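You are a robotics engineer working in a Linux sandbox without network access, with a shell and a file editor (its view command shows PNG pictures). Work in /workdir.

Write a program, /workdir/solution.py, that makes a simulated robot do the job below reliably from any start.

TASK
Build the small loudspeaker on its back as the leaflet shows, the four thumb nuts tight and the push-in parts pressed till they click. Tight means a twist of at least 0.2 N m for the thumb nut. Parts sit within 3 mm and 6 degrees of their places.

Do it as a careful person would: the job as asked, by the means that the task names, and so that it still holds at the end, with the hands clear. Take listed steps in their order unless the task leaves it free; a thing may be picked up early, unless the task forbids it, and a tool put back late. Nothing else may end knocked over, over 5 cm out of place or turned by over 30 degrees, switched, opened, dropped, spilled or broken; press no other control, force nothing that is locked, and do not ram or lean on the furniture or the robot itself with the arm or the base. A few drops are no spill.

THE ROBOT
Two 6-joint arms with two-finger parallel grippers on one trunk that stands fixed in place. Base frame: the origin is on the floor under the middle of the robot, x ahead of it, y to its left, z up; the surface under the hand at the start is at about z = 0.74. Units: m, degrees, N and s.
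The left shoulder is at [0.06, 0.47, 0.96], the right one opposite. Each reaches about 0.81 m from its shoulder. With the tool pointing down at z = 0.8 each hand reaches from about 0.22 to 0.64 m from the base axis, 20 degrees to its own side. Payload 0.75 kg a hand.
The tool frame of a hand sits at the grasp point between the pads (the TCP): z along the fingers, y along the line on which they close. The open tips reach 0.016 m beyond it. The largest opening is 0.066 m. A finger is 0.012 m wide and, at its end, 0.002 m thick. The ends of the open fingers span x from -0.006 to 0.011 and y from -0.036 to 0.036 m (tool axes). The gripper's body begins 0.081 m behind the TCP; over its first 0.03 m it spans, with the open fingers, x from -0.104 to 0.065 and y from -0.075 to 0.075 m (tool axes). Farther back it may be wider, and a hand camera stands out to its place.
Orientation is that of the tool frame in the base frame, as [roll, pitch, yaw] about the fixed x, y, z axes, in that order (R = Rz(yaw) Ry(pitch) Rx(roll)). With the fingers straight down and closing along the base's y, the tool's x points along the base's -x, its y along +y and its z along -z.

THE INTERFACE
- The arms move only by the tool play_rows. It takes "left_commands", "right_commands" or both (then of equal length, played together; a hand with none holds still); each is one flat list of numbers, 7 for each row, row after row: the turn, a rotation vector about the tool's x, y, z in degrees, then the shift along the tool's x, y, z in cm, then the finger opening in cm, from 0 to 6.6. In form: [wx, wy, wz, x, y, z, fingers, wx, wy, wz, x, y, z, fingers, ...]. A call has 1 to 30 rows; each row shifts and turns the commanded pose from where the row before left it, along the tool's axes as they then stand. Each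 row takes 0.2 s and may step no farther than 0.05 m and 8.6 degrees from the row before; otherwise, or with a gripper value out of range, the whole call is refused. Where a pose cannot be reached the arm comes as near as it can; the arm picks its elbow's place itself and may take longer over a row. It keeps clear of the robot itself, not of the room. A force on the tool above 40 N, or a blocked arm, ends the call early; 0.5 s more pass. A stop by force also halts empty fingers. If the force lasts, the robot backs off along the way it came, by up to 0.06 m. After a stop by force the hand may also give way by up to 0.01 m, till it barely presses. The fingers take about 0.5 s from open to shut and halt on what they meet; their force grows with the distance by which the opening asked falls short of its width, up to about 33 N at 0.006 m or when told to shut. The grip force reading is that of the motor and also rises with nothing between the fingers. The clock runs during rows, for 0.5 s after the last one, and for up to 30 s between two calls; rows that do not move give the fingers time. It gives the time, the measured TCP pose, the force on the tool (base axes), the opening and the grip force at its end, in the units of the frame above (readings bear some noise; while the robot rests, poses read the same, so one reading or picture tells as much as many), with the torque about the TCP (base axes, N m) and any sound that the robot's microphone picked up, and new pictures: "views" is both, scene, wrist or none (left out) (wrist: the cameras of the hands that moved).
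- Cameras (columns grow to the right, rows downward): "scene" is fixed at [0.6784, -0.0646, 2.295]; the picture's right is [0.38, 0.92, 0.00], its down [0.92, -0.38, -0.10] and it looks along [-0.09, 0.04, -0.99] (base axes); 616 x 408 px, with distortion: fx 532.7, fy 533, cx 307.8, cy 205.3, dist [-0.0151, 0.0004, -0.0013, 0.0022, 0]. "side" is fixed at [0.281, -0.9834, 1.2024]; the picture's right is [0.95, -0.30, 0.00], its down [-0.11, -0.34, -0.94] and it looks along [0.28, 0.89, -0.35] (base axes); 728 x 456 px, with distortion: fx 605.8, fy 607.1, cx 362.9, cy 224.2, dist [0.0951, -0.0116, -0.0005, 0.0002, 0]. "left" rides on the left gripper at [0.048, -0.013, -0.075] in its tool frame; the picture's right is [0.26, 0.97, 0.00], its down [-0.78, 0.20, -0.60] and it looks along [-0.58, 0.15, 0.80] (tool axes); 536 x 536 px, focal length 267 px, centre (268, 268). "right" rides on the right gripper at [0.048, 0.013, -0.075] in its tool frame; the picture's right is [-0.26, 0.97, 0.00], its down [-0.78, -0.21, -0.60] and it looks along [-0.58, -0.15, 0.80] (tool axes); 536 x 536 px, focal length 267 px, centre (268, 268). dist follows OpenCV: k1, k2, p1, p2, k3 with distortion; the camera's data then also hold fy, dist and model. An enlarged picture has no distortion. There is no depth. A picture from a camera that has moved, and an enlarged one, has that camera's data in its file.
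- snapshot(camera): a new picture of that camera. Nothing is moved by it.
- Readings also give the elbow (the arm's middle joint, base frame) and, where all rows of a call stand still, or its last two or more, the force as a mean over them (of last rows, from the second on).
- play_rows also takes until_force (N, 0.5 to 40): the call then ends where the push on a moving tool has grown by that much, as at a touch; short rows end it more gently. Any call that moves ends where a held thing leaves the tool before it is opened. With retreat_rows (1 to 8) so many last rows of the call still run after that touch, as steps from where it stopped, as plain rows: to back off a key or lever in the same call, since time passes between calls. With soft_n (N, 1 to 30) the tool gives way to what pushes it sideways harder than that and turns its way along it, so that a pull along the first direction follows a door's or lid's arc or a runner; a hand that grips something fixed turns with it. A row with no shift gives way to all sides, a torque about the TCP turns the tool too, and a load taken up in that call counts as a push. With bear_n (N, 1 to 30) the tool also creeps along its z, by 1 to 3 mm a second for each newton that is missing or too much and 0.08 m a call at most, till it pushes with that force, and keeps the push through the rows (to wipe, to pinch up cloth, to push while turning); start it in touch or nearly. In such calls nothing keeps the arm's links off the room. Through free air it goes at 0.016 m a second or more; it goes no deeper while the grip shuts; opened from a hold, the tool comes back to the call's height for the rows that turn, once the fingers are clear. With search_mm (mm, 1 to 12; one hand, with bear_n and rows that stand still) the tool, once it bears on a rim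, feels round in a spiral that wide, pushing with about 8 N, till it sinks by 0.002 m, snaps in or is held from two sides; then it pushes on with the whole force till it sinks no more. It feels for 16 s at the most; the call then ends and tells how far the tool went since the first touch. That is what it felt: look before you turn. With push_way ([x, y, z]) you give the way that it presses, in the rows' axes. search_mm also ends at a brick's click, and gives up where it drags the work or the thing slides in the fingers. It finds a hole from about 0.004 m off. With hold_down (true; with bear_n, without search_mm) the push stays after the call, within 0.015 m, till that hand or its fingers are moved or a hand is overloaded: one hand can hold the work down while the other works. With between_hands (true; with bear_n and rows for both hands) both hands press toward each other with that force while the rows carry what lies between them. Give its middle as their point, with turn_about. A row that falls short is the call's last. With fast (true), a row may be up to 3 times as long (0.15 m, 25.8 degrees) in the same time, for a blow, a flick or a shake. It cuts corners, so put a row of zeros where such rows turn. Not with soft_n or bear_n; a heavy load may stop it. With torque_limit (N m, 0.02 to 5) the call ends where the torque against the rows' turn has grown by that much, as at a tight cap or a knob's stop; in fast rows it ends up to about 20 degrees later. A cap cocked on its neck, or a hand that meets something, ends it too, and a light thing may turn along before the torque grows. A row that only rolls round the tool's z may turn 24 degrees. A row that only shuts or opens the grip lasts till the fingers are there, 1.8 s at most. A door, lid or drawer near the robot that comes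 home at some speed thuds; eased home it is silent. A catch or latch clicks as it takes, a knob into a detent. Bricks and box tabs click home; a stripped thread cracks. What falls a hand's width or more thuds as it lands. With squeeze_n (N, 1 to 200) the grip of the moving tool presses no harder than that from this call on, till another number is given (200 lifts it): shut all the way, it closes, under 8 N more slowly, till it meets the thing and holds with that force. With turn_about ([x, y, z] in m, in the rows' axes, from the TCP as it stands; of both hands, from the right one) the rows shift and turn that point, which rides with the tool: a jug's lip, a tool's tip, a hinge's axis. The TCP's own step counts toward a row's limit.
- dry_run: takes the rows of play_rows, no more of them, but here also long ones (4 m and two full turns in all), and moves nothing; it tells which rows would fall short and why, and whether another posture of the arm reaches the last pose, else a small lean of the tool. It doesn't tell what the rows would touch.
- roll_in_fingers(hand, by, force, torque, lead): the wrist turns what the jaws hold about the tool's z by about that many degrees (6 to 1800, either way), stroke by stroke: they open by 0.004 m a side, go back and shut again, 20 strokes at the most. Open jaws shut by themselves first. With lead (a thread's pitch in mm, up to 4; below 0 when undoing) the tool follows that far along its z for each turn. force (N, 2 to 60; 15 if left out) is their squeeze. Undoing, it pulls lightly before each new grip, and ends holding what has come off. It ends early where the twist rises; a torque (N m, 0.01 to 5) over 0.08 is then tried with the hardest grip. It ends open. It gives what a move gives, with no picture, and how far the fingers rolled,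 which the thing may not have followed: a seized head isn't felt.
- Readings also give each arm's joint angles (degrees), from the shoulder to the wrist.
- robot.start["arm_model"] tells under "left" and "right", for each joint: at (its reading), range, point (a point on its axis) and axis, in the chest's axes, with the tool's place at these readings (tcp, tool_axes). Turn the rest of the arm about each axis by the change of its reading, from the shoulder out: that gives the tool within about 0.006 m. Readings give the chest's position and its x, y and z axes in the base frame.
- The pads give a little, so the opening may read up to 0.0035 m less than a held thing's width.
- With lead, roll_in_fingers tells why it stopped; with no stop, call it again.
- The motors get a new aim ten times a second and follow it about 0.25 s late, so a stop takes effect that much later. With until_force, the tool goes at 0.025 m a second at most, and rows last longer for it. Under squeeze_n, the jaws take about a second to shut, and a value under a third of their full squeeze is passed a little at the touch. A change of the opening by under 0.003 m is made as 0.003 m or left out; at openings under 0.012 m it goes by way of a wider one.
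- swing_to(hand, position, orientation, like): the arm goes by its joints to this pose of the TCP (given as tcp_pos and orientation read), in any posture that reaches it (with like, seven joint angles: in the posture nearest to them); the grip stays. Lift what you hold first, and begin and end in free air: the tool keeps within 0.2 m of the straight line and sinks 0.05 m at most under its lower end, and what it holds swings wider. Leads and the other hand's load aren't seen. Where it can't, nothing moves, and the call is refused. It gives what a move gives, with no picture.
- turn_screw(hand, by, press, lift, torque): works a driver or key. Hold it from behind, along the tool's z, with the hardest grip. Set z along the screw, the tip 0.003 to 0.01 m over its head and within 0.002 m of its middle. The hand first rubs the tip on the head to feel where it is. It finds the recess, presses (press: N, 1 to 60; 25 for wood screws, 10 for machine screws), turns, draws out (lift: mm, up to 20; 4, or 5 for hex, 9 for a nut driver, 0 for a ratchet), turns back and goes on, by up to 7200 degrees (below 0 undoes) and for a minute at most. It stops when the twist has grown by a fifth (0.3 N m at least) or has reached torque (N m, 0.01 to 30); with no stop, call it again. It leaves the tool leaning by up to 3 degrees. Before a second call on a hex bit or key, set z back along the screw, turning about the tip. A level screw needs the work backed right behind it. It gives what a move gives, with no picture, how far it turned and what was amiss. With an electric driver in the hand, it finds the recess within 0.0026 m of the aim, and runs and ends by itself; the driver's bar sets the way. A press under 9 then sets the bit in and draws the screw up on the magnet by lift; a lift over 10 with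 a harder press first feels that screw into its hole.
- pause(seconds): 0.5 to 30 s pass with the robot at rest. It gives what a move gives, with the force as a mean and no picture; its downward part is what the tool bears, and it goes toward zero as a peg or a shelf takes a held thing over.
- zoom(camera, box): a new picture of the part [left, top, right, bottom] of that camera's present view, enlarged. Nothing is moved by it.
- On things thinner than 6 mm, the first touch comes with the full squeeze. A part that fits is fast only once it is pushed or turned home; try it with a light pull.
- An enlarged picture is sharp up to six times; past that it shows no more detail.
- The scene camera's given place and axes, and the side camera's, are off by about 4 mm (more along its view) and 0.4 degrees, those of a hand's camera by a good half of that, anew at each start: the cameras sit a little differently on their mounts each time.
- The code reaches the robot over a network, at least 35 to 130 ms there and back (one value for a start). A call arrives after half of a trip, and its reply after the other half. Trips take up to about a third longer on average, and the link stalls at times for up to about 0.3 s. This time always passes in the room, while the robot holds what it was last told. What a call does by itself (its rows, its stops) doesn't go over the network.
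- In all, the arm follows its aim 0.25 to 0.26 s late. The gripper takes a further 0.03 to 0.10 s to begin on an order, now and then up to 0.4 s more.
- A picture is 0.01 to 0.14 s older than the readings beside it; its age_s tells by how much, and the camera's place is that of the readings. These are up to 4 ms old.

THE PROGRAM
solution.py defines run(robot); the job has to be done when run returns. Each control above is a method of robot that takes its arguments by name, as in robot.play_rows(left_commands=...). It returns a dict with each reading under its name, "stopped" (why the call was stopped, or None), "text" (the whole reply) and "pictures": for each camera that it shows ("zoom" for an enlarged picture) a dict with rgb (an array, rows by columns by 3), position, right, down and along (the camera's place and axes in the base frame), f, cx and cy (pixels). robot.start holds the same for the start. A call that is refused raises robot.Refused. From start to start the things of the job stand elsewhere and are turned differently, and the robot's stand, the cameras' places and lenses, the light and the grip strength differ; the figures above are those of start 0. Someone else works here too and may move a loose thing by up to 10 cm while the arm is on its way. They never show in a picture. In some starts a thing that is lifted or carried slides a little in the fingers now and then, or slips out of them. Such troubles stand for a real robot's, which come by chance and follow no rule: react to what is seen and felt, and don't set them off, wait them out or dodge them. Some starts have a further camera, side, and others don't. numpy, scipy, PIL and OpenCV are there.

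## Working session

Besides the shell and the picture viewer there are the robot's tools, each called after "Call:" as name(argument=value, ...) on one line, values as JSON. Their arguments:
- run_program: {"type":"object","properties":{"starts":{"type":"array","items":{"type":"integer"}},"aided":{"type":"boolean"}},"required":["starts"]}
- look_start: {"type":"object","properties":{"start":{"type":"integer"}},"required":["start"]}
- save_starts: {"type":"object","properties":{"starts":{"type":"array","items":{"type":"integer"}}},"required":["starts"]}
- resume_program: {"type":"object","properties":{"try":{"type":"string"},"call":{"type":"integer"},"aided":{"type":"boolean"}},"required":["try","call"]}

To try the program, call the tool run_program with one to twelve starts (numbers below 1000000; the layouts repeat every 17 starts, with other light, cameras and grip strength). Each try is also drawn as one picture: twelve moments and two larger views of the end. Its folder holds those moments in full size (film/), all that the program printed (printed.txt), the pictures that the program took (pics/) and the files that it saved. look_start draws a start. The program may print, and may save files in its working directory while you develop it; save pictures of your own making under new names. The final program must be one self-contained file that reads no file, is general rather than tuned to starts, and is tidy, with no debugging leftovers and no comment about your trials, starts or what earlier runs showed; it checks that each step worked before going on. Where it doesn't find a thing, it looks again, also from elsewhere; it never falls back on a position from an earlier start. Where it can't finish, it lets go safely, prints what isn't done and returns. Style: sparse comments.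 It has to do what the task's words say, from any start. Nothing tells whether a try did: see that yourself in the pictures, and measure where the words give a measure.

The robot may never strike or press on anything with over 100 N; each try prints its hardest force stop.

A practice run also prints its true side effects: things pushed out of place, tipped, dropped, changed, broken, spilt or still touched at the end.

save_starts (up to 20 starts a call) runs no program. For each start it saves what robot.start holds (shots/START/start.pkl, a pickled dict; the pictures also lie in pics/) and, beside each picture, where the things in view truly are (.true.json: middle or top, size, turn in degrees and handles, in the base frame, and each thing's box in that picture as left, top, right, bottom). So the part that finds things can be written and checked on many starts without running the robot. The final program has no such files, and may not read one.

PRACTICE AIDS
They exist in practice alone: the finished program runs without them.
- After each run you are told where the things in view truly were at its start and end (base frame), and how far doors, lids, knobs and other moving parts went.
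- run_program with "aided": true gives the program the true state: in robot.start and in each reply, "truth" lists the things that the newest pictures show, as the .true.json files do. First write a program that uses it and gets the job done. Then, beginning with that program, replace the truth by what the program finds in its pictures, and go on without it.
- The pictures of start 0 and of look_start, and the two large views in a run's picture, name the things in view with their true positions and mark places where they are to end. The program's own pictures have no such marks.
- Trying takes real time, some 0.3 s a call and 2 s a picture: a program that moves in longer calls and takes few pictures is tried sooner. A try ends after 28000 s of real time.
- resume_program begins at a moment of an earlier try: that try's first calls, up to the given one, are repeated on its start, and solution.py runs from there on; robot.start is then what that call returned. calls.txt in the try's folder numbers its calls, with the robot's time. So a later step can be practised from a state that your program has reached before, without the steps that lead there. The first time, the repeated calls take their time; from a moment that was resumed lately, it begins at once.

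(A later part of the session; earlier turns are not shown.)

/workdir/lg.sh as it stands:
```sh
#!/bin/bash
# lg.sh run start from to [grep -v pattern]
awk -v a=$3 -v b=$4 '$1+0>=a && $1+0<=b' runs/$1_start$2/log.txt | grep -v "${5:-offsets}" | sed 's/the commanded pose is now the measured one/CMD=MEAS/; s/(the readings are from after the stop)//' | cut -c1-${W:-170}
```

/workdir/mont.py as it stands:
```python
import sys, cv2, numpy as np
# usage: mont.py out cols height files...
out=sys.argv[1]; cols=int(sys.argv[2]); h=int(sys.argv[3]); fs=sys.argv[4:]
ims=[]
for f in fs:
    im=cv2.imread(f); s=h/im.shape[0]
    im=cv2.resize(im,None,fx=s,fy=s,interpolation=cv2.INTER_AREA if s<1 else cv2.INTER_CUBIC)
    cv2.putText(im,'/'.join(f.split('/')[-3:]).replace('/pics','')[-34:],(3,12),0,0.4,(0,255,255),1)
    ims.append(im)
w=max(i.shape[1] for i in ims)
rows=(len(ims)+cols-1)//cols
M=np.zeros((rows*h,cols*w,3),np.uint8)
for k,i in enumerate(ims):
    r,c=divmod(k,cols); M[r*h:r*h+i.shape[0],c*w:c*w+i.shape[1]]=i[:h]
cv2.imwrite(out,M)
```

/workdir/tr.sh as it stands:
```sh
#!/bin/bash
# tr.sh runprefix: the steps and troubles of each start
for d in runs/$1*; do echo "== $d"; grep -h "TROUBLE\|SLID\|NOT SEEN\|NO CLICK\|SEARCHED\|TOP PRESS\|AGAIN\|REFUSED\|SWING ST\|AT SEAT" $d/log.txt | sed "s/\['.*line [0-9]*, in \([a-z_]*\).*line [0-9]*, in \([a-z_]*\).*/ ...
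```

```bash
cd /workdir; W=140 ./tr.sh 024; for s in 51 55 60; do echo == $s; grep -h "STROKE" runs/024_start$s/log.txt | head -24 | cut -c1-100; done
```

```text
== runs/024_start51
95 !! the cabinet is not where it was (move_cabinet view_work);137 !! the baffle is not where it was (fetch take);254 SLID [0.9 0.5 3.0] [1.3 -2.9 -0.0];
== runs/024_start52
42 !! the woofer is not where it was (relay take);144 SLID [-0.9 -0.5 -1.6] [-1.5 -3.5 1.7];205 !! 31 is not a number from 1 to 30 (call _answer);218 AT SEAT tweeter 0.891 [-2.7 -0.3 -1.5] [0.4 6.4 0.0];218 !! no hand can get at the tweeter (fetch relay);231 AT SEAT tweeter 0.892 [-2.7 1.0 -0.1] [2.0 5.8 -3.0];266 !! the cabinet is not where it was (align see_miss);283 !! the cabinet is not to be seen (survey find_work);291 !! the cabinet is not to be seen (survey find_work);299 !! the cabinet is not to be seen (survey find_work);
== runs/024_start53
98 !! the baffle is not where it was (relay take);119 REFUSED [ 24. 43. -45. -23. 74. -119.] [ 7. 32. -20. 28. 68. 113.] [ 0.647 -0.29 0.976] [ 0.589 -0.318 0.942];220 !! the fingers lost the nut (install tighten);234 AT SEAT nut 0.97 [1.3 0.2 3.3] [-1.3 0.3 0.0];
== runs/024_start55
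38 !! the board is not where it was (relay take);58 SLID [-10.8 -5.6 -0.4] [-5.4 11.1 0.1];163 SLID [1.7 0.1 -2.5] [1.0 -3.1 0.9];196 SLID [-1.9 0.3 -0.9] [0.9 3.2 -0.6];203 SLID [1.1 -0.1 0.6] [-0.3 -5.1 -0.2];
== runs/024_start56
64 !! the nut slipped out of the fingers (swing hear);86 SLID [2.0 -0.5 2.7] [-2.4 -4.1 0.1];106 !! the cabinet is not where it was (move_cabinet view_work);166 SLID [0.8 0.6 -6.6] [0.9 -0.9 0.6];173 AGAIN;186 SLID [-3.2 0.2 2.1] [0.9 8.4 -2.3];186 AGAIN;245 REFUSED [ 4. 55. -52. 8. 80. 101.] [ 65. 47. -44. 2. 85. -116.] [ 0.664 -0.405 0.876] [0.292 0.045 0.901];282 AT SEAT nut 0.267 [-5.6 3.6 -0.7] [-0.6 -1.6 -0.0];
== runs/024_start57
68 !! the cabinet is not where it was (move_cabinet view_work);
== runs/024_start58
82 !! the cabinet is not where it was (move_cabinet view_work);155 SLID [-0.4 -0.9 2.5] [0.2 -0.6 0.0];178 !! 31 is not a number from 1 to 30 (call _answer);192 AT SEAT tweeter 0.759 [-1.9 2.1 -1.2] [3.0 5.0 -0.0];192 !! no hand can get at the tweeter (fetch relay);206 AT SEAT tweeter 0.722 [-2.0 1.4 -0.8] [1.9 5.1 0.0];212 !! 31 is not a number from 1 to 30 (call _answer);226 AT SEAT tweeter 0.792 [-2.2 1.6 -0.8] [2.4 5.6 -0.0];226 !! no hand can get at the tweeter (fetch relay);240 AT SEAT tweeter 0.763 [-2.5 1.0 -0.4] [1.4 6.2 -0.1];276 SLID [-2.1 -2.0 1.1] [2.8 3.5 -0.1];278 SLID [1.5 -1.8 2.2] [-2.4 -2.9 0.1];297 !! 31 is not a number from 1 to 30 (call _answer);311 AT SEAT tweeter 0.73 [-1.9 1.7 -0.6] [1.8 4.8 0.1];321 SLID [8.1 -2.5 0.9] [-5.0 -16.8 0.6];339 SLID [-2.3 -4.0 1.5] [0.5 3.5 0.0];358 !! 31 is not a number from 1 to 30 (call _answer);
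== runs/024_start60
83 !! the board is not where it was (fetch take);181 SLID [3.8 0.8 -1.0] [1.4 -3.5 0.1];203 REFUSED [ 7. 48. -41. -17. 58. -146.] [ 5. 23. 9. 18. 52. 97.] [ 0.708 -0.438 0.91 ] [ 0.504 -0.379 0.86 ];216 !! the baffle is not where it was (fetch take);
== runs/024_start61
179 !! 31 is not a number from 1 to 30 (call _answer);193 AT SEAT tweeter 0.874 [-2.8 -0.1 -1.6] [0.7 6.8 0.0];193 !! no hand can get at the tweeter (fetch relay);207 AT SEAT tweeter 0.864 [-3.1 1.1 -0.2] [2.1 6.6 -2.8];221 !! the tweeter slipped out of the fingers (swing hear);233 !! the cabinet is not to be seen (survey find_work);242 !! the cabinet is not to be seen (survey find_work);251 !! the cabinet is not to be seen (survey find_work);
== runs/024_start62
46 !! the cabinet is not where it was (move_cabinet view_work);85 !! the baffle is not where it was (relay take);101 !! the right arm was stopped (rise play);102 !! the right arm was stopped (rise play);103 !! the right arm was stopped (rise play);104 !! the right arm was stopped (rise play);105 !! the right arm was stopped (rise play);
== runs/024_start64
117 !! the cabinet could not be drawn within reach (persist move_cabinet);207 !! the cabinet could not be drawn within reach (persist move_cabinet);302 !! row 2 steps farther than a row can; nothing moved (call _answer);307 !! the left arm was stopped (descend play);310 SLID [-0.6 -0.8 2.8] [-10.4 4.0 0.1];311 !! the left arm was stopped (descend play);315 !! the left arm was stopped (descend play);319 !! the left arm was stopped (descend play);323 !! the left arm was stopped (descend play);329 SWING STOPPED;
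== runs/024_start66
105 !! the baffle slipped out of the fingers (send hear);129 REFUSED [ 7. 37. -30. 7. 46. 156.] [ 30. 45. -36. -10. 105. -18.] [ 0.696 -0.37 0.961] [ 0.486 -0.266 0.908];132 SLID [-0.3 0.3 -8.5] [7.4 -7.1 -0.2];141 !! the baffle is not where it was (fetch take);208 REFUSED [ 35. 43. -19. -8. 101. -8.] [ 47. 57. -42. 34. 43. 125.] [ 0.413 -0.26 0.852] [0.468 0.085 0.845];237 SLID [0.6 -0.3 4.5] [-2.1 -2.9 -0.0];
== 51
222 STROKE 314 312.789 False -0.04 24.3
224 STROKE 626.789 312.69 False 0.03 24.3
226 STROKE 939.479 312.572 False -0.06 24.3
228 STROKE 1252.051 312.541 False -0.05 24.3
230 STROKE 1564.593 312.68 False -0.08 24.5
232 STROKE 1877.273 139.276 False 0.05 24.2
234 STROKE 2016.548 138.075 False -0.14 24.0
236 STROKE 2154.623 22.903 True 0.2 24.0
240 STROKE 2177.526 27.21 True 0.33 24.0
265 STROKE 314 312.822 False 0.01 24.5
269 STROKE 626.822 313.091 False -0.06 24.5
271 STROKE 939.913 313.232 False -0.0 24.5
273 STROKE 1253.145 312.883 False -0.07 24.5
275 STROKE 1566.028 312.895 False 0.02 24.3
281 STROKE 1878.923 138.85 False -0.07 24.0
283 STROKE 2017.773 138.968 False -0.14 24.2
285 STROKE 2156.741 29.245 True 0.28 24.0
289 STROKE 2185.986 6.133 True 0.25 25.8
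== 55
283 STROKE 314 313.04 False 0.05 24.5
285 STROKE 627.04 312.465 False -0.1 24.5
287 STROKE 939.505 313.076 False -0.06 24.5
289 STROKE 1252.581 313.403 False -0.08 24.5
291 STROKE 1565.984 312.98 False -0.08 24.5
293 STROKE 1878.964 139.016 False -0.05 23.9
295 STROKE 2017.98 138.492 False -0.14 23.9
297 STROKE 2156.472 32.091 True 0.24 24.1
301 STROKE 2188.563 7.154 True 0.17 25.6
== 60
287 STROKE 314 8.488 True 0.05 23.0
291 STROKE 322.488 138.843 False -0.06 24.0
293 STROKE 461.331 312.748 False -0.03 24.6
295 STROKE 774.078 312.941 False -0.05 24.3
297 STROKE 1087.019 312.632 False -0.04 24.3
299 STROKE 1399.651 312.691 False -0.06 24.3
301 STROKE 1712.342 312.821 False -0.05 24.3
305 STROKE 2025.164 138.715 False -0.06 24.0
307 STROKE 2163.879 138.67 False -0.04 24.0
309 STROKE 2302.549 138.901 False -0.1 24.0
311 STROKE 2441.45 27.928 True 0.25 24.0
315 STROKE 2469.377 31.007 True 0.37 24.0
```

```bash
cd /workdir; W=190 ./lg.sh 024 57 52 72 "offsets\|descend"; echo; W=190 ./lg.sh 024 58 68 84 "offsets\|descend"
```

```text
52 call l 63.4 [365.4 332.2 774.6] 29.9 [2.2, -0.4, 3.7] -0.01 -105.9
53 call l 65.3 [365.7 332.2 763.4] 29.9 [-1.5, 0.6, 23.2] -0.04 -105.7
54 call l 67.2 [365.6 332.  763.7] 49.0 [1.2, -2.0, 0.6] -0.05 -105.9
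55 call l 68.4 [366.4 332.4 793.1] 49.0 [-1.5, -0.3, -7.6] -0.02 -106.0
55 rise [0.4 -0.1 -0.2] [0.0 -0.1 -0.2]
55 CABINET miss [-202.601   54.       0.07 ] -88.34
55 HAUL left [-0.07   0.074  0.056] 0.0 11
56 call l 69.5 [367.  332.1 795.3] 38.1 [2.7, -1.8, -5.3] 0.04 -105.9
57 call l 70.6 [367.3 332.4 801.7] 38.1 [-1.7, 0.2, -8.3] 0.06 -105.8
57 rise [0.2 0.2 0.2] [0.0 -0.0 0.1]
58 call l 73.4 [433.8  61.1 879.5] 38.1 [-13.9, 14.7, -1.4] -0.01 47.6
59 call l 75.4 [434.4  59.5 859. ] 38.1 [2.6, -2.6, 4.8] 0.01 48.0
60 fit 15 cabinet q 0.77 n 520 [-0.5 0.2 1.6] [-0.1 0.0 0.0]
61 call l 78.3 [434.   56.7 803.6] 38.1 [3.2, -3.2, 3.7] -0.05 48.1
62 call l 79.5 [433.4  56.6 802.2] 11.9 [-3.6, 3.9, 4.7] 0.01 48.1
62 GRIP cabinet gap 11.9 width 11.6
63 call l 86.1 [395.8 102.8 799.4] 19.0 [12.8, -11.4, 5.0] 0.96 -36.1
64 call l 87.3 [390.2 101.2 799. ] 18.7 [10.4, -10.7, 5.1] 0.91 -41.0
65 call l 88.4 [386.1 100.3 797.6] 37.7 [3.1, -3.5, 0.5] 0.08 -44.1
66 call l 89.8 [388.3 101.2 856. ] 37.7 [-1.0, 0.8, -5.3] -0.05 -44.6
66 rise [1.6 0.7 -0.8] [-0.0 -0.1 -0.2]
67 call l 91.3 [287.5  87.  931.6] 37.7 [7.7, -11.4, -2.1] -0.05 1.6
68 fit 16 cabinet q 0.17 n 523 [14.5 -19.6 -0.0] [-0.0 -0.0 12.5]
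68 fit 17 cabinet q 0.18 n 569 [18.9 -13.9 -0.0] [-0.0 -0.0 14.4]
68 fit 18 cabinet q 0.5 n 594 [27.8 -12.9 0.8] [0.0 -0.1 22.7]
68 TROUBLE the cabinet is not where it was ['Traceback (most recent call last):', '  File "solution.py", line 1753, in persist', '    return step(*args)', '  File "solution.py", line 1537, i
69 call l 95.8 [285.6  88.  930.8] 49.6 [7.2, -13.0, 0.1] -0.04 2.3
70 call l 97.0 [285.5  88.3 964.4] 49.6 [-0.2, -0.2, -6.6] -0.02 2.1
70 rise [-0.3 0.3 0.6] [-0.1 0.0 -0.2]
71 call l 98.5 [ 64.  173.5 982.8] 49.6 [-0.4, -9.4, 2.5] 0.01 2.1

68 call r 80.3 [ 315.3 -205.2  756.5] 46.2 [-0.7, -1.1, 1.0] -0.01 -30.0
69 call r 81.4 [ 314.9 -205.6  781.2] 46.2 [-2.8, -2.7, -6.8] -0.05 -30.1
69 rise [-0.5 -0.5 0.1] [0.0 0.1 0.1]
69 CABINET miss [-258.598   10.805    0.045] 100.396
69 HAUL right [0.07  0.074 0.056] 10.0 11
70 call r 82.4 [ 314.9 -205.7  782. ] 37.3 [-1.6, -1.2, -9.4] 0.01 -30.1
71 call r 83.4 [ 314.8 -205.9  788.1] 37.3 [-1.9, -1.7, -7.8] -0.01 -30.1
71 rise [-0.1 -0.2 -0.3] [-0.0 -0.0 0.1]
72 call r 85.7 [469.3 -50.7 876.6] 37.3 [-18.9, -21.0, -2.8] 0.06 59.8
73 call r 87.6 [469.8 -48.8 859.7] 37.3 [4.4, 6.3, 5.2] -0.03 60.8
74 fit 18 cabinet q 0.73 n 418 [-0.2 -1.3 1.7] [0.2 -0.1 0.2]
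75 call r 90.3 [469.5 -50.3 800.2] 37.3 [4.3, 6.1, 4.1] -0.04 62.4
76 call r 91.2 [469.5 -50.6 798.8] 11.9 [-11.3, -11.2, 3.0] 0.03 62.1
76 GRIP cabinet gap 11.9 width 11.6
77 call r 97.8 [392.7 -58.3 796.4] 16.2 [-8.5, -14.9, 0.0] -0.55 -41.7
78 call r 98.7 [387.5 -46.3 796.4] 15.4 [-8.1, -15.3, 0.0] -0.51 -42.9
79 call r 101.0 [387.9 -46.1 796.4] 37.8 [-3.8, -3.6, -0.8] -0.04 -41.2 right hand out of reach, approached as far as the arm can: row 1 (row 1: the arm can't take that pose from this postur
80 call r 102.3 [387.5 -47.1 855.9] 37.8 [-1.8, -1.7, -7.6] -0.03 -35.5
80 rise [-0.7 -1.2 2.0] [-0.1 -0.5 -4.2]
81 call r 103.5 [286.7 -35.4 919.8] 37.8 [-1.5, -3.4, -6.9] -0.04 0.2
82 fit 19 cabinet q 0.47 n 609 [15.7 8.2 0.2] [-0.3 -0.1 -14.4]
82 fit 20 cabinet q 0.47 n 609 [15.7 8.2 0.2] [-0.3 -0.1 -14.4]
82 fit 21 cabinet q 0.47 n 608 [15.7 8.2 0.2] [-0.3 -0.1 -14.4]
82 TROUBLE the cabinet is not where it was ['Traceback (most recent call last):', '  File "solution.py", line 1753, in persist', '    return step(*args)', '  File "solution.py", line 1537, i
83 call r 108.3 [287.2 -35.2 922.5] 49.7 [3.4, 4.8, 1.7] -0.01 0.3
84 call r 109.5 [286.8 -35.7 955.3] 49.7 [-0.5, -2.2, -7.4] -0.01 0.3
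84 rise [-0.5 -0.8 -0.1] [0.1 -0.0 -0.0]
```

```bash
cd /workdir; grep -h "SITE\|CABINET\|HAUL\|RELAY\|TROUBLE\|GRIP\|TRUTH cab" runs/024_start64/log.txt | cut -c1-120 | head -70;  W=190 ./lg.sh 024 64 60 80 "offsets\|descend"
```

```text
42 SITE [0.295 0.06  0.74 ] -90.0
42 CABINET miss [-94.248  -2.468   0.053] 4.28
42 HAUL right [0.124 0.    0.056] 0.0 11
48 GRIP cabinet gap 11.8 width 11.6
54 TRUTH cabinet [0.305, 0.062, 0.785] -96.0 0 [0.74, 0.831]
54 CABINET miss [-14.602   1.583   0.113] 6.175
54 HAUL right [0.124 0.    0.056] 0.0 11
61 GRIP cabinet gap 11.8 width 11.6
67 TRUTH cabinet [0.305, 0.062, 0.785] -96.0 0 [0.74, 0.831]
67 CABINET miss [-14.624   1.007   0.155] 6.123
67 HAUL right [0.124 0.    0.056] 0.0 11
74 GRIP cabinet gap 11.8 width 11.6
80 TRUTH cabinet [0.305, 0.063, 0.785] -96.0 0 [0.74, 0.831]
80 CABINET miss [-14.699   0.977   0.282] 6.044
80 HAUL right [0.124 0.    0.056] 0.0 11
87 GRIP cabinet gap 11.8 width 11.6
93 TRUTH cabinet [0.305, 0.062, 0.785] -96.0 0 [0.74, 0.831]
93 CABINET miss [-14.539   1.738   0.276] 5.991
93 HAUL right [0.124 0.    0.056] 0.0 11
99 GRIP cabinet gap 11.8 width 11.6
105 TRUTH cabinet [0.305, 0.062, 0.785] -96.0 0 [0.74, 0.831]
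105 CABINET miss [-14.8     1.106   0.173] 5.979
105 HAUL right [0.124 0.    0.056] 0.0 11
111 GRIP cabinet gap 11.8 width 11.6
117 TRUTH cabinet [0.304, 0.062, 0.785] -95.0 0 [0.74, 0.831]
117 TROUBLE the cabinet could not be drawn within reach ['Traceback (most recent call last):', '  File "solution.py", li
130 SITE [0.295 0.06  0.74 ] -90.0
130 CABINET miss [-14.003   0.936   0.037] 5.781
130 HAUL right [0.124 0.    0.056] 0.0 11
136 GRIP cabinet gap 11.8 width 11.6
142 TRUTH cabinet [0.304, 0.062, 0.785] -95.0 0 [0.74, 0.831]
142 CABINET miss [-13.952   1.652   0.143] 5.657
142 HAUL right [0.124 0.    0.056] 0.0 11
149 GRIP cabinet gap 11.8 width 11.6
155 TRUTH cabinet [0.304, 0.062, 0.785] -95.0 0 [0.74, 0.831]
155 CABINET miss [-13.929   1.02    0.118] 5.564
155 HAUL right [0.124 0.    0.056] 0.0 11
162 GRIP cabinet gap 11.8 width 11.6
168 TRUTH cabinet [0.304, 0.062, 0.785] -95.0 0 [0.74, 0.831]
168 CABINET miss [-13.7     1.108   0.192] 5.412
168 HAUL right [0.124 0.    0.056] 0.0 11
175 GRIP cabinet gap 11.8 width 11.6
181 TRUTH cabinet [0.304, 0.062, 0.785] -95.0 0 [0.74, 0.831]
181 CABINET miss [-13.641   0.941   0.072] 5.396
181 HAUL right [0.124 0.    0.056] 0.0 11
188 GRIP cabinet gap 11.8 width 11.6
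194 TRUTH cabinet [0.304, 0.062, 0.785] -95.0 0 [0.74, 0.831]
194 CABINET miss [-13.584   1.83    0.088] 5.359
194 HAUL right [0.124 0.    0.056] 0.0 11
201 GRIP cabinet gap 11.8 width 11.6
207 TRUTH cabinet [0.304, 0.062, 0.785] -95.0 0 [0.74, 0.831]
207 TROUBLE the cabinet could not be drawn within reach ['Traceback (most recent call last):', '  File "solution.py", li
220 SITE [0.308 0.059 0.74 ] -95.359
220 CABINET miss [0. 0. 0.] 0.0
220 RELAY baffle right tilt 20.0 pen 0.0 [ 0.676 -0.372  0.753] [ 0.56  -0.365  0.74 ] [-0.  0.  1.]
227 GRIP baffle gap 43.2 width 44.2
242 GRIP baffle gap 43.2 width 44.2
265 TRUTH cabinet [0.304, 0.062, 0.785] -95.0 0 [0.74, 0.831]
265 RELAY nut left tilt -41.0 pen 0.0 [ 0.528 -0.063  0.74 ] [0.485 0.175 0.74 ] [0. 0. 1.]
273 GRIP nut gap 24.3 width 26.0
291 GRIP nut gap 24.3 width 26.0
302 TROUBLE row 2 steps farther than a row can; nothing moved ['                     ~~~~~~~~~~~~~~~~~~~~^^^^^^^^^^^^^^^
307 TROUBLE the left arm was stopped ['  File "solution.py", line 1478, in put_down', '    arm.descend(shifted(T, EZ * 0
311 TROUBLE the left arm was stopped ['  File "solution.py", line 1478, in put_down', '    arm.descend(shifted(T, EZ * 0
315 TROUBLE the left arm was stopped ['  File "solution.py", line 1478, in put_down', '    arm.descend(shifted(T, EZ * 0
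319 TROUBLE the left arm was stopped ['  File "solution.py", line 1478, in put_down', '    arm.descend(shifted(T, EZ * 0
323 TROUBLE the left arm was stopped ['  File "solution.py", line 1478, in put_down', '    arm.descend(shifted(T, EZ * 0
60 call r 74.6 [294.5 -60.5 802.3] 37.8 [1.2, 2.8, 3.8] -0.04 67.8
61 call r 75.7 [294.6 -61.6 801.5] 11.8 [1.0, 4.4, 8.3] 0.04 67.8
61 GRIP cabinet gap 11.8 width 11.6
62 call r 78.3 [294.6 -61.5 801.4] 12.5 [0.1, -0.8, 5.0] -0.62 64.3
63 call r 79.3 [294.6 -61.3 801.4] 12.8 [0.6, 0.9, 5.6] -0.68 62.1
64 call r 81.2 [295.  -61.1 801.3] 37.8 [3.0, 5.1, 1.0] -0.06 62.8 right hand out of reach, approached as far as the arm can: row 1 (row 1: the arm can't take that pose from this posture; sh
65 call r 82.7 [294.  -62.8 858. ] 37.8 [-0.2, 0.7, -6.2] 0.01 66.6
65 rise [-1.0 -2.0 1.1] [0.9 -0.8 -3.6]
66 call r 84.3 [268.5   6.2 941. ] 37.8 [-6.5, -16.4, -3.3] -0.01 2.4
67 fit 15 cabinet q 0.91 n 606 [12.4 -0.9 -0.2] [-0.1 -0.1 -5.6]
67 TRUTH cabinet [0.305, 0.062, 0.785] -96.0 0 [0.74, 0.831]
67 CABINET miss [-14.624   1.007   0.155] 6.123
67 HAUL right [0.124 0.    0.056] 0.0 11
68 call r 86.2 [268.4   6.5 941.2] 37.8 [-3.6, -10.1, 0.3] -0.01 2.1
69 call r 87.9 [292.6 -64.  867.7] 37.8 [7.3, 13.3, -2.6] 0.05 67.1
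70 call r 89.7 [292.9 -62.1 858.5] 37.8 [2.9, 5.3, 2.6] -0.06 67.8
71 fit 16 cabinet q 0.83 n 400 [-0.0 0.5 0.6] [0.1 -0.1 -0.1]
72 call r 92.2 [295.4 -60.7 806.3] 37.8 [1.3, 1.5, 4.6] -0.04 67.9
73 call r 94.4 [296.2 -60.6 804.1] 37.8 [0.9, 2.4, 3.6] -0.1 67.6
74 call r 95.4 [296.4 -61.1 803.7] 11.8 [0.0, 0.3, 8.1] -0.01 67.6
74 GRIP cabinet gap 11.8 width 11.6
75 call r 98.1 [296.4 -61.  803.7] 12.5 [0.3, -0.1, 4.7] -0.61 64.1
76 call r 99.1 [296.3 -60.8 803.6] 12.8 [4.0, 3.5, 8.5] -0.7 62.0
77 call r 101.0 [296.6 -60.6 803.6] 37.8 [3.2, 6.3, 0.1] -0.08 62.8 right hand out of reach, approached as far as the arm can: row 1 (row 1: the arm can't take that pose from this posture; s
78 call r 102.4 [295.3 -63.  857.5] 37.8 [0.5, -0.9, -6.3] -0.01 66.3
78 rise [-1.3 -2.6 0.4] [0.7 -0.6 -3.4]
79 call r 104.1 [267.6   6.3 941.4] 37.8 [-6.4, -16.4, -2.6] -0.04 2.6
80 fit 17 cabinet q 0.91 n 604 [12.6 -1.2 -0.3] [-0.1 -0.1 -5.5]
80 TRUTH cabinet [0.305, 0.063, 0.785] -96.0 0 [0.74, 0.831]
80 CABINET miss [-14.699   0.977   0.282] 6.044
80 HAUL right [0.124 0.    0.056] 0.0 11
```

```bash
cd /workdir; for a in "51 137" "53 98" "60 216" "62 85" "66 141" "60 83" "55 38" "52 42"; do set -- $a; echo "== $1"; grep -h "^$2 fit\|found baffle\|RELAY baffle" runs/024_start$1/log.txt | cut -c1-130 | head -7; done
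```

```text
== 51
34 found baffle [ 0.678 -0.315  0.744] [0.018 0.012 1.   ] 1.35
104 found baffle [ 0.679 -0.315  0.744] [0.017 0.012 1.   ] 1.35
116 RELAY baffle right tilt 0.0 pen 2.4 [ 0.679 -0.315  0.744] [ 0.515 -0.215  0.74 ] [ 0. -0.  1.]
137 fit 38 baffle q 0.36 n 431 [1.1 4.5 7.2] [-2.2 -2.1 1.3]
146 found baffle [ 0.526 -0.211  0.751] [-0.011  0.073  0.997] 1.36
== 53
38 found baffle [ 0.688 -0.296  0.75 ] [0.007 0.086 0.996] 1.32
94 RELAY baffle right tilt -20.0 pen 0.0 [ 0.688 -0.296  0.75 ] [ 0.515 -0.275  0.74 ] [ 0. -0.  1.]
98 fit 22 baffle q 0.09 n 499 [-8.3 -1.1 3.7] [1.5 4.4 0.9]
109 found baffle [ 0.709 -0.245  0.747] [0.053 0.068 0.996] 1.33
109 RELAY baffle right tilt 28.0 pen 2.2 [ 0.709 -0.245  0.747] [ 0.53 -0.26  0.74] [ 0. -0.  1.]
== 60
40 found baffle [ 0.691 -0.464  0.75 ] [0.015 0.065 0.998] 1.37
95 found baffle [ 0.691 -0.464  0.75 ] [0.015 0.065 0.998] 1.37
191 RELAY baffle right tilt -20.0 pen 0.0 [ 0.691 -0.464  0.75 ] [ 0.515 -0.38   0.74 ] [ 0. -0.  1.]
216 fit 81 baffle q 0.39 n 418 [-2.0 -3.4 7.9] [0.5 -0.8 -0.5]
228 found baffle [ 0.525 -0.381  0.749] [-0.046 -0.027  0.999] 1.31
== 62
34 found baffle [ 0.726 -0.361  0.75 ] [0.121 0.055 0.991] 1.38
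55 found baffle [ 0.726 -0.361  0.75 ] [0.121 0.054 0.991] 1.38
80 RELAY baffle right tilt -35.0 pen 2.4 [ 0.726 -0.361  0.75 ] [ 0.38 -0.38  0.74] [0. 0. 1.]
85 fit 21 baffle q 0.08 n 330 [-0.2 -0.2 0.3] [2.3 0.1 -5.6]
94 found baffle [ 0.788 -0.433  0.749] [0.059 0.001 0.998] 1.34
94 RELAY baffle right tilt -35.0 pen 2.4 [ 0.788 -0.433  0.749] [ 0.41  -0.425  0.74 ] [0. 0. 1.]
== 66
40 found baffle [ 0.756 -0.41   0.753] [0.008 0.081 0.997] 1.34
97 RELAY baffle right tilt -28.0 pen 2 [ 0.756 -0.41   0.753] [ 0.305 -0.275  0.74 ] [-0.  0.  1.]
117 found baffle [ 0.761 -0.409  0.753] [0.008 0.077 0.997] 1.35
117 RELAY baffle right tilt -28.0 pen 2 [ 0.761 -0.409  0.753] [ 0.395 -0.275  0.74 ] [-0.  0.  1.]
141 fit 28 baffle q 0.27 n 427 [-6.2 7.7 6.1] [-1.7 -0.9 -7.0]
153 found baffle [ 0.392 -0.258  0.751] [-0.079  0.129  0.988] 1.34
== 60
40 found baffle [ 0.691 -0.464  0.75 ] [0.015 0.065 0.998] 1.37
83 fit 20 board q 0.0 n 0 [0.0 0.0 0.0] [0.0 0.0 0.0]
95 found baffle [ 0.691 -0.464  0.75 ] [0.015 0.065 0.998] 1.37
191 RELAY baffle right tilt -20.0 pen 0.0 [ 0.691 -0.464  0.75 ] [ 0.515 -0.38   0.74 ] [ 0. -0.  1.]
228 found baffle [ 0.525 -0.381  0.749] [-0.046 -0.027  0.999] 1.31
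== 55
34 found baffle [ 0.616 -0.57   0.74 ] [ 0.003 -0.009  1.   ] 1.26
38 fit 12 board q 0.02 n 291 [2.9 -0.4 0.0] [-0.0 0.0 -0.8]
47 found baffle [ 0.615 -0.57   0.74 ] [ 0.005 -0.009  1.   ] 1.26
== 52
38 found baffle [ 0.767 -0.416  0.75 ] [0.055 0.087 0.995] 1.37
42 fit 12 woofer q 0.05 n 401 [-1.8 7.0 0.1] [-0.0 -0.0 0.0]
53 found baffle [ 0.767 -0.416  0.75 ] [0.056 0.087 0.995] 1.37
135 RELAY baffle right tilt 28.0 pen 2.2 [ 0.767 -0.416  0.75 ] [ 0.56  -0.365  0.74 ] [-0.  0.  1.]
```

```bash
cd /workdir; ls runs/024_start51/survey* runs/024_start60/survey* runs/024_start66/survey*; python3 mont.py /tmp/m.png 2 420 runs/024_start51/survey_104.png runs/024_start51/survey_146.png runs/024_start60/survey_95.png runs/024_start60/survey_228.png runs/024_start66/survey_117.png runs/024_start66/survey_153.png
```

```text
runs/024_start51/survey_104.png
runs/024_start51/survey_146.png
runs/024_start51/survey_181.png
runs/024_start51/survey_34.png
runs/024_start51/survey_8.png
runs/024_start60/survey_11.png
runs/024_start60/survey_228.png
runs/024_start60/survey_40.png
runs/024_start60/survey_95.png
runs/024_start66/survey_11.png
runs/024_start66/survey_117.png
runs/024_start66/survey_153.png
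runs/024_start66/survey_197.png
runs/024_start66/survey_40.png
```

View /tmp/m.png

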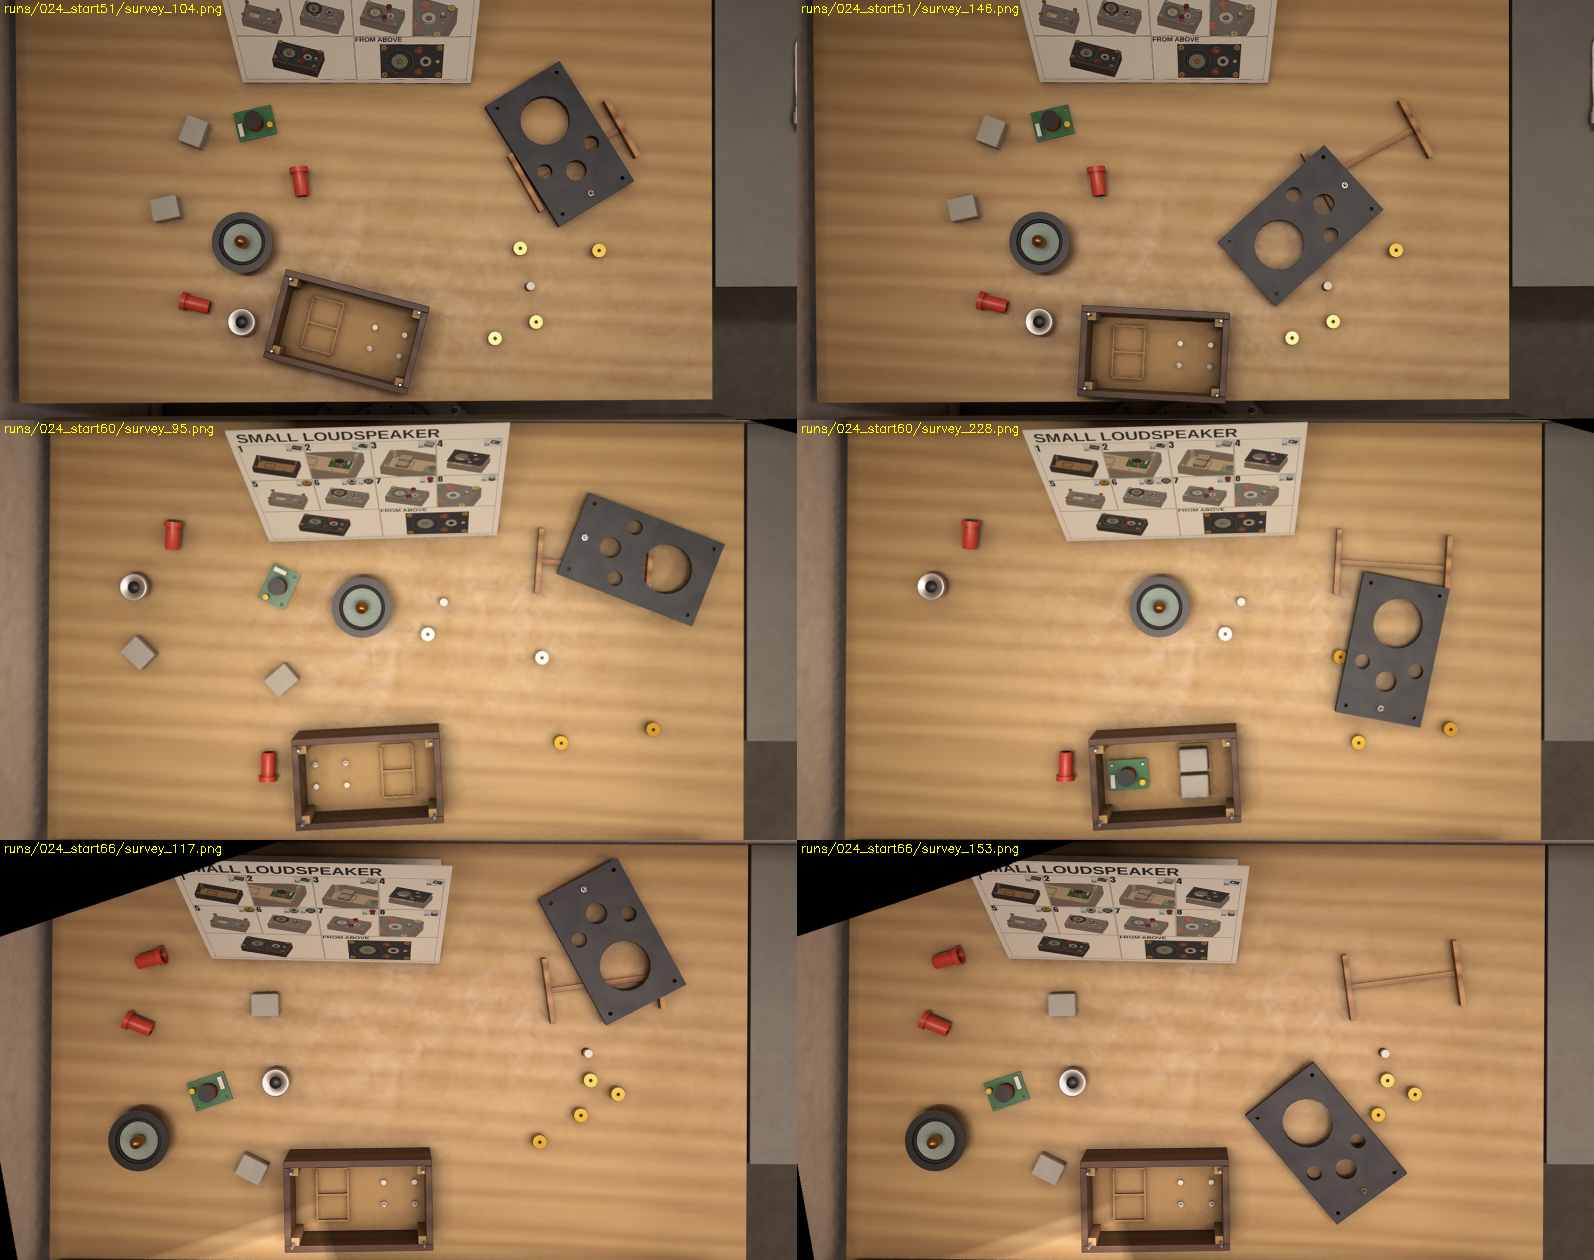

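```bash
cd /workdir; grep -h "^95 found nut" runs/024_start60/log.txt; W=150 ./lg.sh 024 60 196 212 "offsets"; echo; W=200 ./lg.sh 024 62 94 102 "offsets\|cand\|found"
```

```text
95 found nut [ 0.553 -0.075  0.74 ] [0. 0. 1.] 1.34
95 found nut [ 0.378 -0.489  0.74 ] [-0. -0.  1.] 1.33
95 found nut [ 0.354 -0.32   0.74 ] [-0. -0.  1.] 1.27
95 found nut [ 0.511 -0.284  0.74 ] [-0. -0.  1.] 1.24
196 call r 271.2 [ 696.9 -435.8  804.2] 60.2 [3.0, 1.8, 3.7] -0.05 -146.2
196 descend miss [-1.2 0.6 -2.5] [0.1 0.3 0.2] lead [-0.1 -0.3 -0.2 -0.3 -0.2  0. ]
197 fit 78 baffle q 0.81 n 488 [-3.6 -1.7 5.9] [0.3 -1.0 -0.2]
198 call r 274.1 [ 694.2 -438.9  769.7] 60.2 [2.8, 1.1, 4.1] -0.13 -143.8
198 descend miss [-0.1 -1.4 0.5] [-0.1 -0.0 -0.0] lead [-0.  -0.3 -0.2 -0.2 -0.2  0. ]
199 call r 275.6 [ 694.3 -439.2  769.5] 44.5 [-10.9, -0.8, 5.9] -0.09 -143.6
199 GRIP baffle gap 44.5 width 44.2
200 call r 277.2 [ 699.1 -438.5  811.6] 44.2 [7.4, 1.3, -10.2] 0.1 -144.4
200 rise [4.7 0.9 8.9] [0.2 -1.3 -0.2]
201 fit 79 baffle q 0.87 n 352 [1.8 -1.2 0.0] [-1.5 -2.6 1.7]
201 hold baffle [ 2.  17.6 15.9] [ 0.292 -0.004 -0.956]
202 call r 279.0 [ 700.1 -439.   862.4] 44.2 [2.4, 0.6, -11.2] 0.09 -145.4
202 rise [3.1 -0.2 10.6] [0.1 -1.2 -0.3]
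203 REFUSED [   7.   48.  -41.  -17.   58. -146.] [ 5. 23.  9. 18. 52. 97.] [ 0.708 -0.438  0.91 ] [ 0.504 -0.379  0.86 ]
204 call r 285.7 [ 580.8 -398.5  841.1] 44.2 [18.5, 2.5, -6.1] 0.11 5.5
205 call r 290.0 [ 497.  -380.5  837.6] 44.2 [13.5, 1.5, -8.1] 0.19 96.2
206 fit 80 baffle q 0.88 n 350 [0.9 2.0 -0.2] [3.4 -1.0 1.4]
206 hold baffle [ 1.9 17.6 15.9] [ 0.285 -0.004 -0.958]
207 call r 292.3 [ 503.6 -379.2  769.9] 44.2 [1.3, 0.0, 2.6] 0.13 91.2
207 descend miss [4.3 -0.5 6.0] [-0.3 -0.7 0.2] lead [-0.1  0.2  0.2  0.4 -0.4 -0.4]
208 call r 294.1 [ 506.6 -378.9  763.2] 43.8 [-6.5, -4.6, 27.7] 0.48 88.9
209 call r 295.4 [ 507.3 -378.6  763.7] 43.8 [-3.8, -0.4, 4.1] -0.15 88.4 stops so far: 1, the hardest at 41 N stopped in row 4 (right hand): the forc
210 call r 296.2 [ 507.3 -378.7  763.8] 43.8 [-5.1, -0.5, 3.0] -0.15 88.4 stops so far: 1, the hardest at 41 N
211 call r 297.2 [ 507.4 -378.7  763.9] 60.8 [-2.6, -0.9, 1.5] 0.03 88.4 stops so far: 1, the hardest at 41 N
212 call r 298.5 [ 510.3 -379.1  800.2] 60.8 [-0.2, 1.3, -6.7] -0.1 91.5 stops so far: 1, the hardest at 41 N
212 rise [2.5 -0.3 2.3] [-0.1 -0.1 0.3]
212 INSTALL baffle right [ 0.524 -0.38   0.74 ]

94 fit 22 cabinet q 0.88 n 546 [-0.3 -0.1 0.4] [-0.0 0.1 0.2]
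94 RELAY baffle right tilt -35.0 pen 2.4 [ 0.788 -0.433  0.749] [ 0.41  -0.425  0.74 ] [0. 0. 1.]
95 call r 141.5 [  57.4 -172.7  981.9] 65.8 [0.7, 6.1, -0.4] 0.04 1.7
96 call r 144.3 [ 735.1 -333.5  828.6] 65.8 [-26.5, -4.8, 3.1] 0.1 157.2
97 call r 146.7 [ 741.5 -333.7  814.4] 65.8 [6.4, 0.7, 5.3] 0.04 157.1
97 descend miss [0.2 -0.4 -1.4] [-0.5 0.1 -0.1] lead [-0.1 -0.5  0.4  0.3 -0.5 -0.4]
98 fit 23 baffle q 0.93 n 295 [-2.7 0.8 -1.3] [-0.2 0.9 0.2]
99 call r 149.4 [ 737.2 -332.7  768.3] 65.8 [-24.0, -3.1, 8.3] 0.1 155.0
99 descend miss [-1.5 0.1 0.1] [0.0 0.4 0.2] lead [-0.1 -0.3  0.2  0.1 -0.8 -0.2]
100 call r 150.9 [ 740.5 -333.5  769. ] 55.0 [17.0, 2.5, 7.1] 0.0 154.7
100 GRIP baffle gap 55.0 width 53.3
101 call r 152.8 [ 737.9 -334.7  773.6] 53.9 [16.0, 1.1, -0.9] 0.15 155.9 stops so far: 1, the hardest at 40 N stopped in row 6 (right hand): the force on the tool passed its limit at 40 N ; CMD=MEAS
101 TROUBLE the right arm was stopped ['  File "solution.py", line 1461, in lift', '    arm.rise(0.03)', '    ~~~~~~~~^^^^^^', '  File "solution.py", line 689, in rise', '    self.play((self.aim(here,
102 call r 154.6 [ 737.6 -335.   777.7] 53.9 [13.3, 2.2, -1.4] 0.07 156.9 stops so far: 2, the hardest at 40 N stopped in row 6 (right hand): the force on the tool passed its limit at 40 N ; CMD=MEAS
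102 TROUBLE the right arm was stopped ['  File "solution.py", line 1502, in clear_hands', '    arm.rise(0.03)', '    ~~~~~~~~^^^^^^', '  File "solution.py", line 689, in rise', '    self.play((self.ai
```

```bash
cd /workdir; cat src/e_kin.py; ls runs/024_start62; sed -n 99,103p runs/024_start62/calls.txt | cut -c1-900; grep -h "^10[3-9] call\|^11. call" runs/024_start62/log.txt | cut -c1-130
```

```text
# ---------------------------------------------------------------- arm kinematics

SHOULDER = {"left": np.array([0.06, 0.47, 0.96]), "right": np.array([0.06, -0.47, 0.96])}
UPPER, FORE, WRIST = np.array([0.06, 0.0, 0.3]), 0.3, 0.1997
AXES = (EZ, EY, EY, EX, EY, EX)
HAND_AXES = np.array([[0.0, 0, 1], [0, 1, 0], [-1, 0, 0]])
LIMITS = np.radians([[-150, -60, -60, -100, 15, -166], [150, 68, 70, 100, 120, 166]])


def forward(side, q):
    """Tool pose and its Jacobian for joint angles q (the elbow reads 0 at a right angle)."""
    p, R, points, axes = SHOULDER[side], np.eye(3), [], []
    for angle, axis, link in zip(q, AXES, (0 * EX, UPPER, FORE * EX, 0 * EX, WRIST * EX, 0 * EX)):
        points.append(p)
        axes.append(R @ axis)
        R = R @ turn(axis * angle)
        p = p + R @ link
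    return pose(p, R @ HAND_AXES), np.c_[np.cross(axes, p - np.array(points)), axes].T


def inverse(side, T):
    """Joint angles for a tool pose, with the arm stretched toward it if it is too far."""
    w = T[:3, 3] - WRIST * T[:3, 2] - SHOULDER[side]
    upper, far = norm(UPPER), norm(w)
    lift = np.arccos(np.clip((upper ** 2 + far ** 2 - FORE ** 2) / (2 * upper * far), -1, 1))
    bend = np.arccos(np.clip((far ** 2 - upper ** 2 - FORE ** 2) / (2 * upper * FORE), -1, 1))
    slope = np.arctan2(w[2], norm(w[:2])) + lift
    heading, shoulder = bearing(w), np.arctan2(UPPER[2], UPPER[0]) - slope
    M = (turn(EZ * heading) @ turn(EY * (bend - slope))).T @ T[:3, :3] @ HAND_AXES.T
    return np.array([heading, shoulder, bend - slope - shoulder, np.arctan2(M[1, 0], -M[2, 0]),
                     np.arccos(np.clip(M[0, 0], -1, 1)), np.arctan2(M[0, 1], M[0, 2])])

calls.txt
ck_105.pkl
ck_34.pkl
ck_80.pkl
film
film.png
fits.pkl
log.txt
pics
printed.txt
solution.py
survey_34.png
survey_55.png
survey_8.png
survey_94.png
99 149.4 s play_rows
100 150.9 s play_rows
101 152.8 s play_rows
102 154.6 s play_rows
103 156.2 s play_rows
103 call r 156.2 [ 735.8 -335.2  776. ] 53.7 [-14.6, -2.4, -0.5] 0.06 157.1 stops so far: 3, the hardest at 40 N stopped in row 6 
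104 call r 158.0 [ 733.6 -336.   778.5] 53.5 [-3.9, -0.9, -1.5] -0.02 158.1 stops so far: 4, the hardest at 40 N stopped in row 6 
105 call r 159.3 [ 734.9 -335.1  779.9] 53.5 [15.5, 1.6, -0.6] -0.04 158.0 stops so far: 5, the hardest at 40 N stopped in row 4 (
106 call r 161.0 [ 732.9 -335.5  780.1] 53.5 [11.0, 1.5, -1.8] 0.12 158.5 stops so far: 6, the hardest at 40 N stopped in row 6 (r
107 call r 162.6 [ 734.2 -334.9  782.3] 53.5 [18.0, 2.8, -1.3] -0.03 159.2 stops so far: 7, the hardest at 40 N stopped in row 5 (
108 call r 164.3 [ 734.4 -334.8  785.7] 53.5 [14.3, 1.0, -1.9] 0.13 160.2 stops so far: 8, the hardest at 40 N stopped in row 6 (r
```

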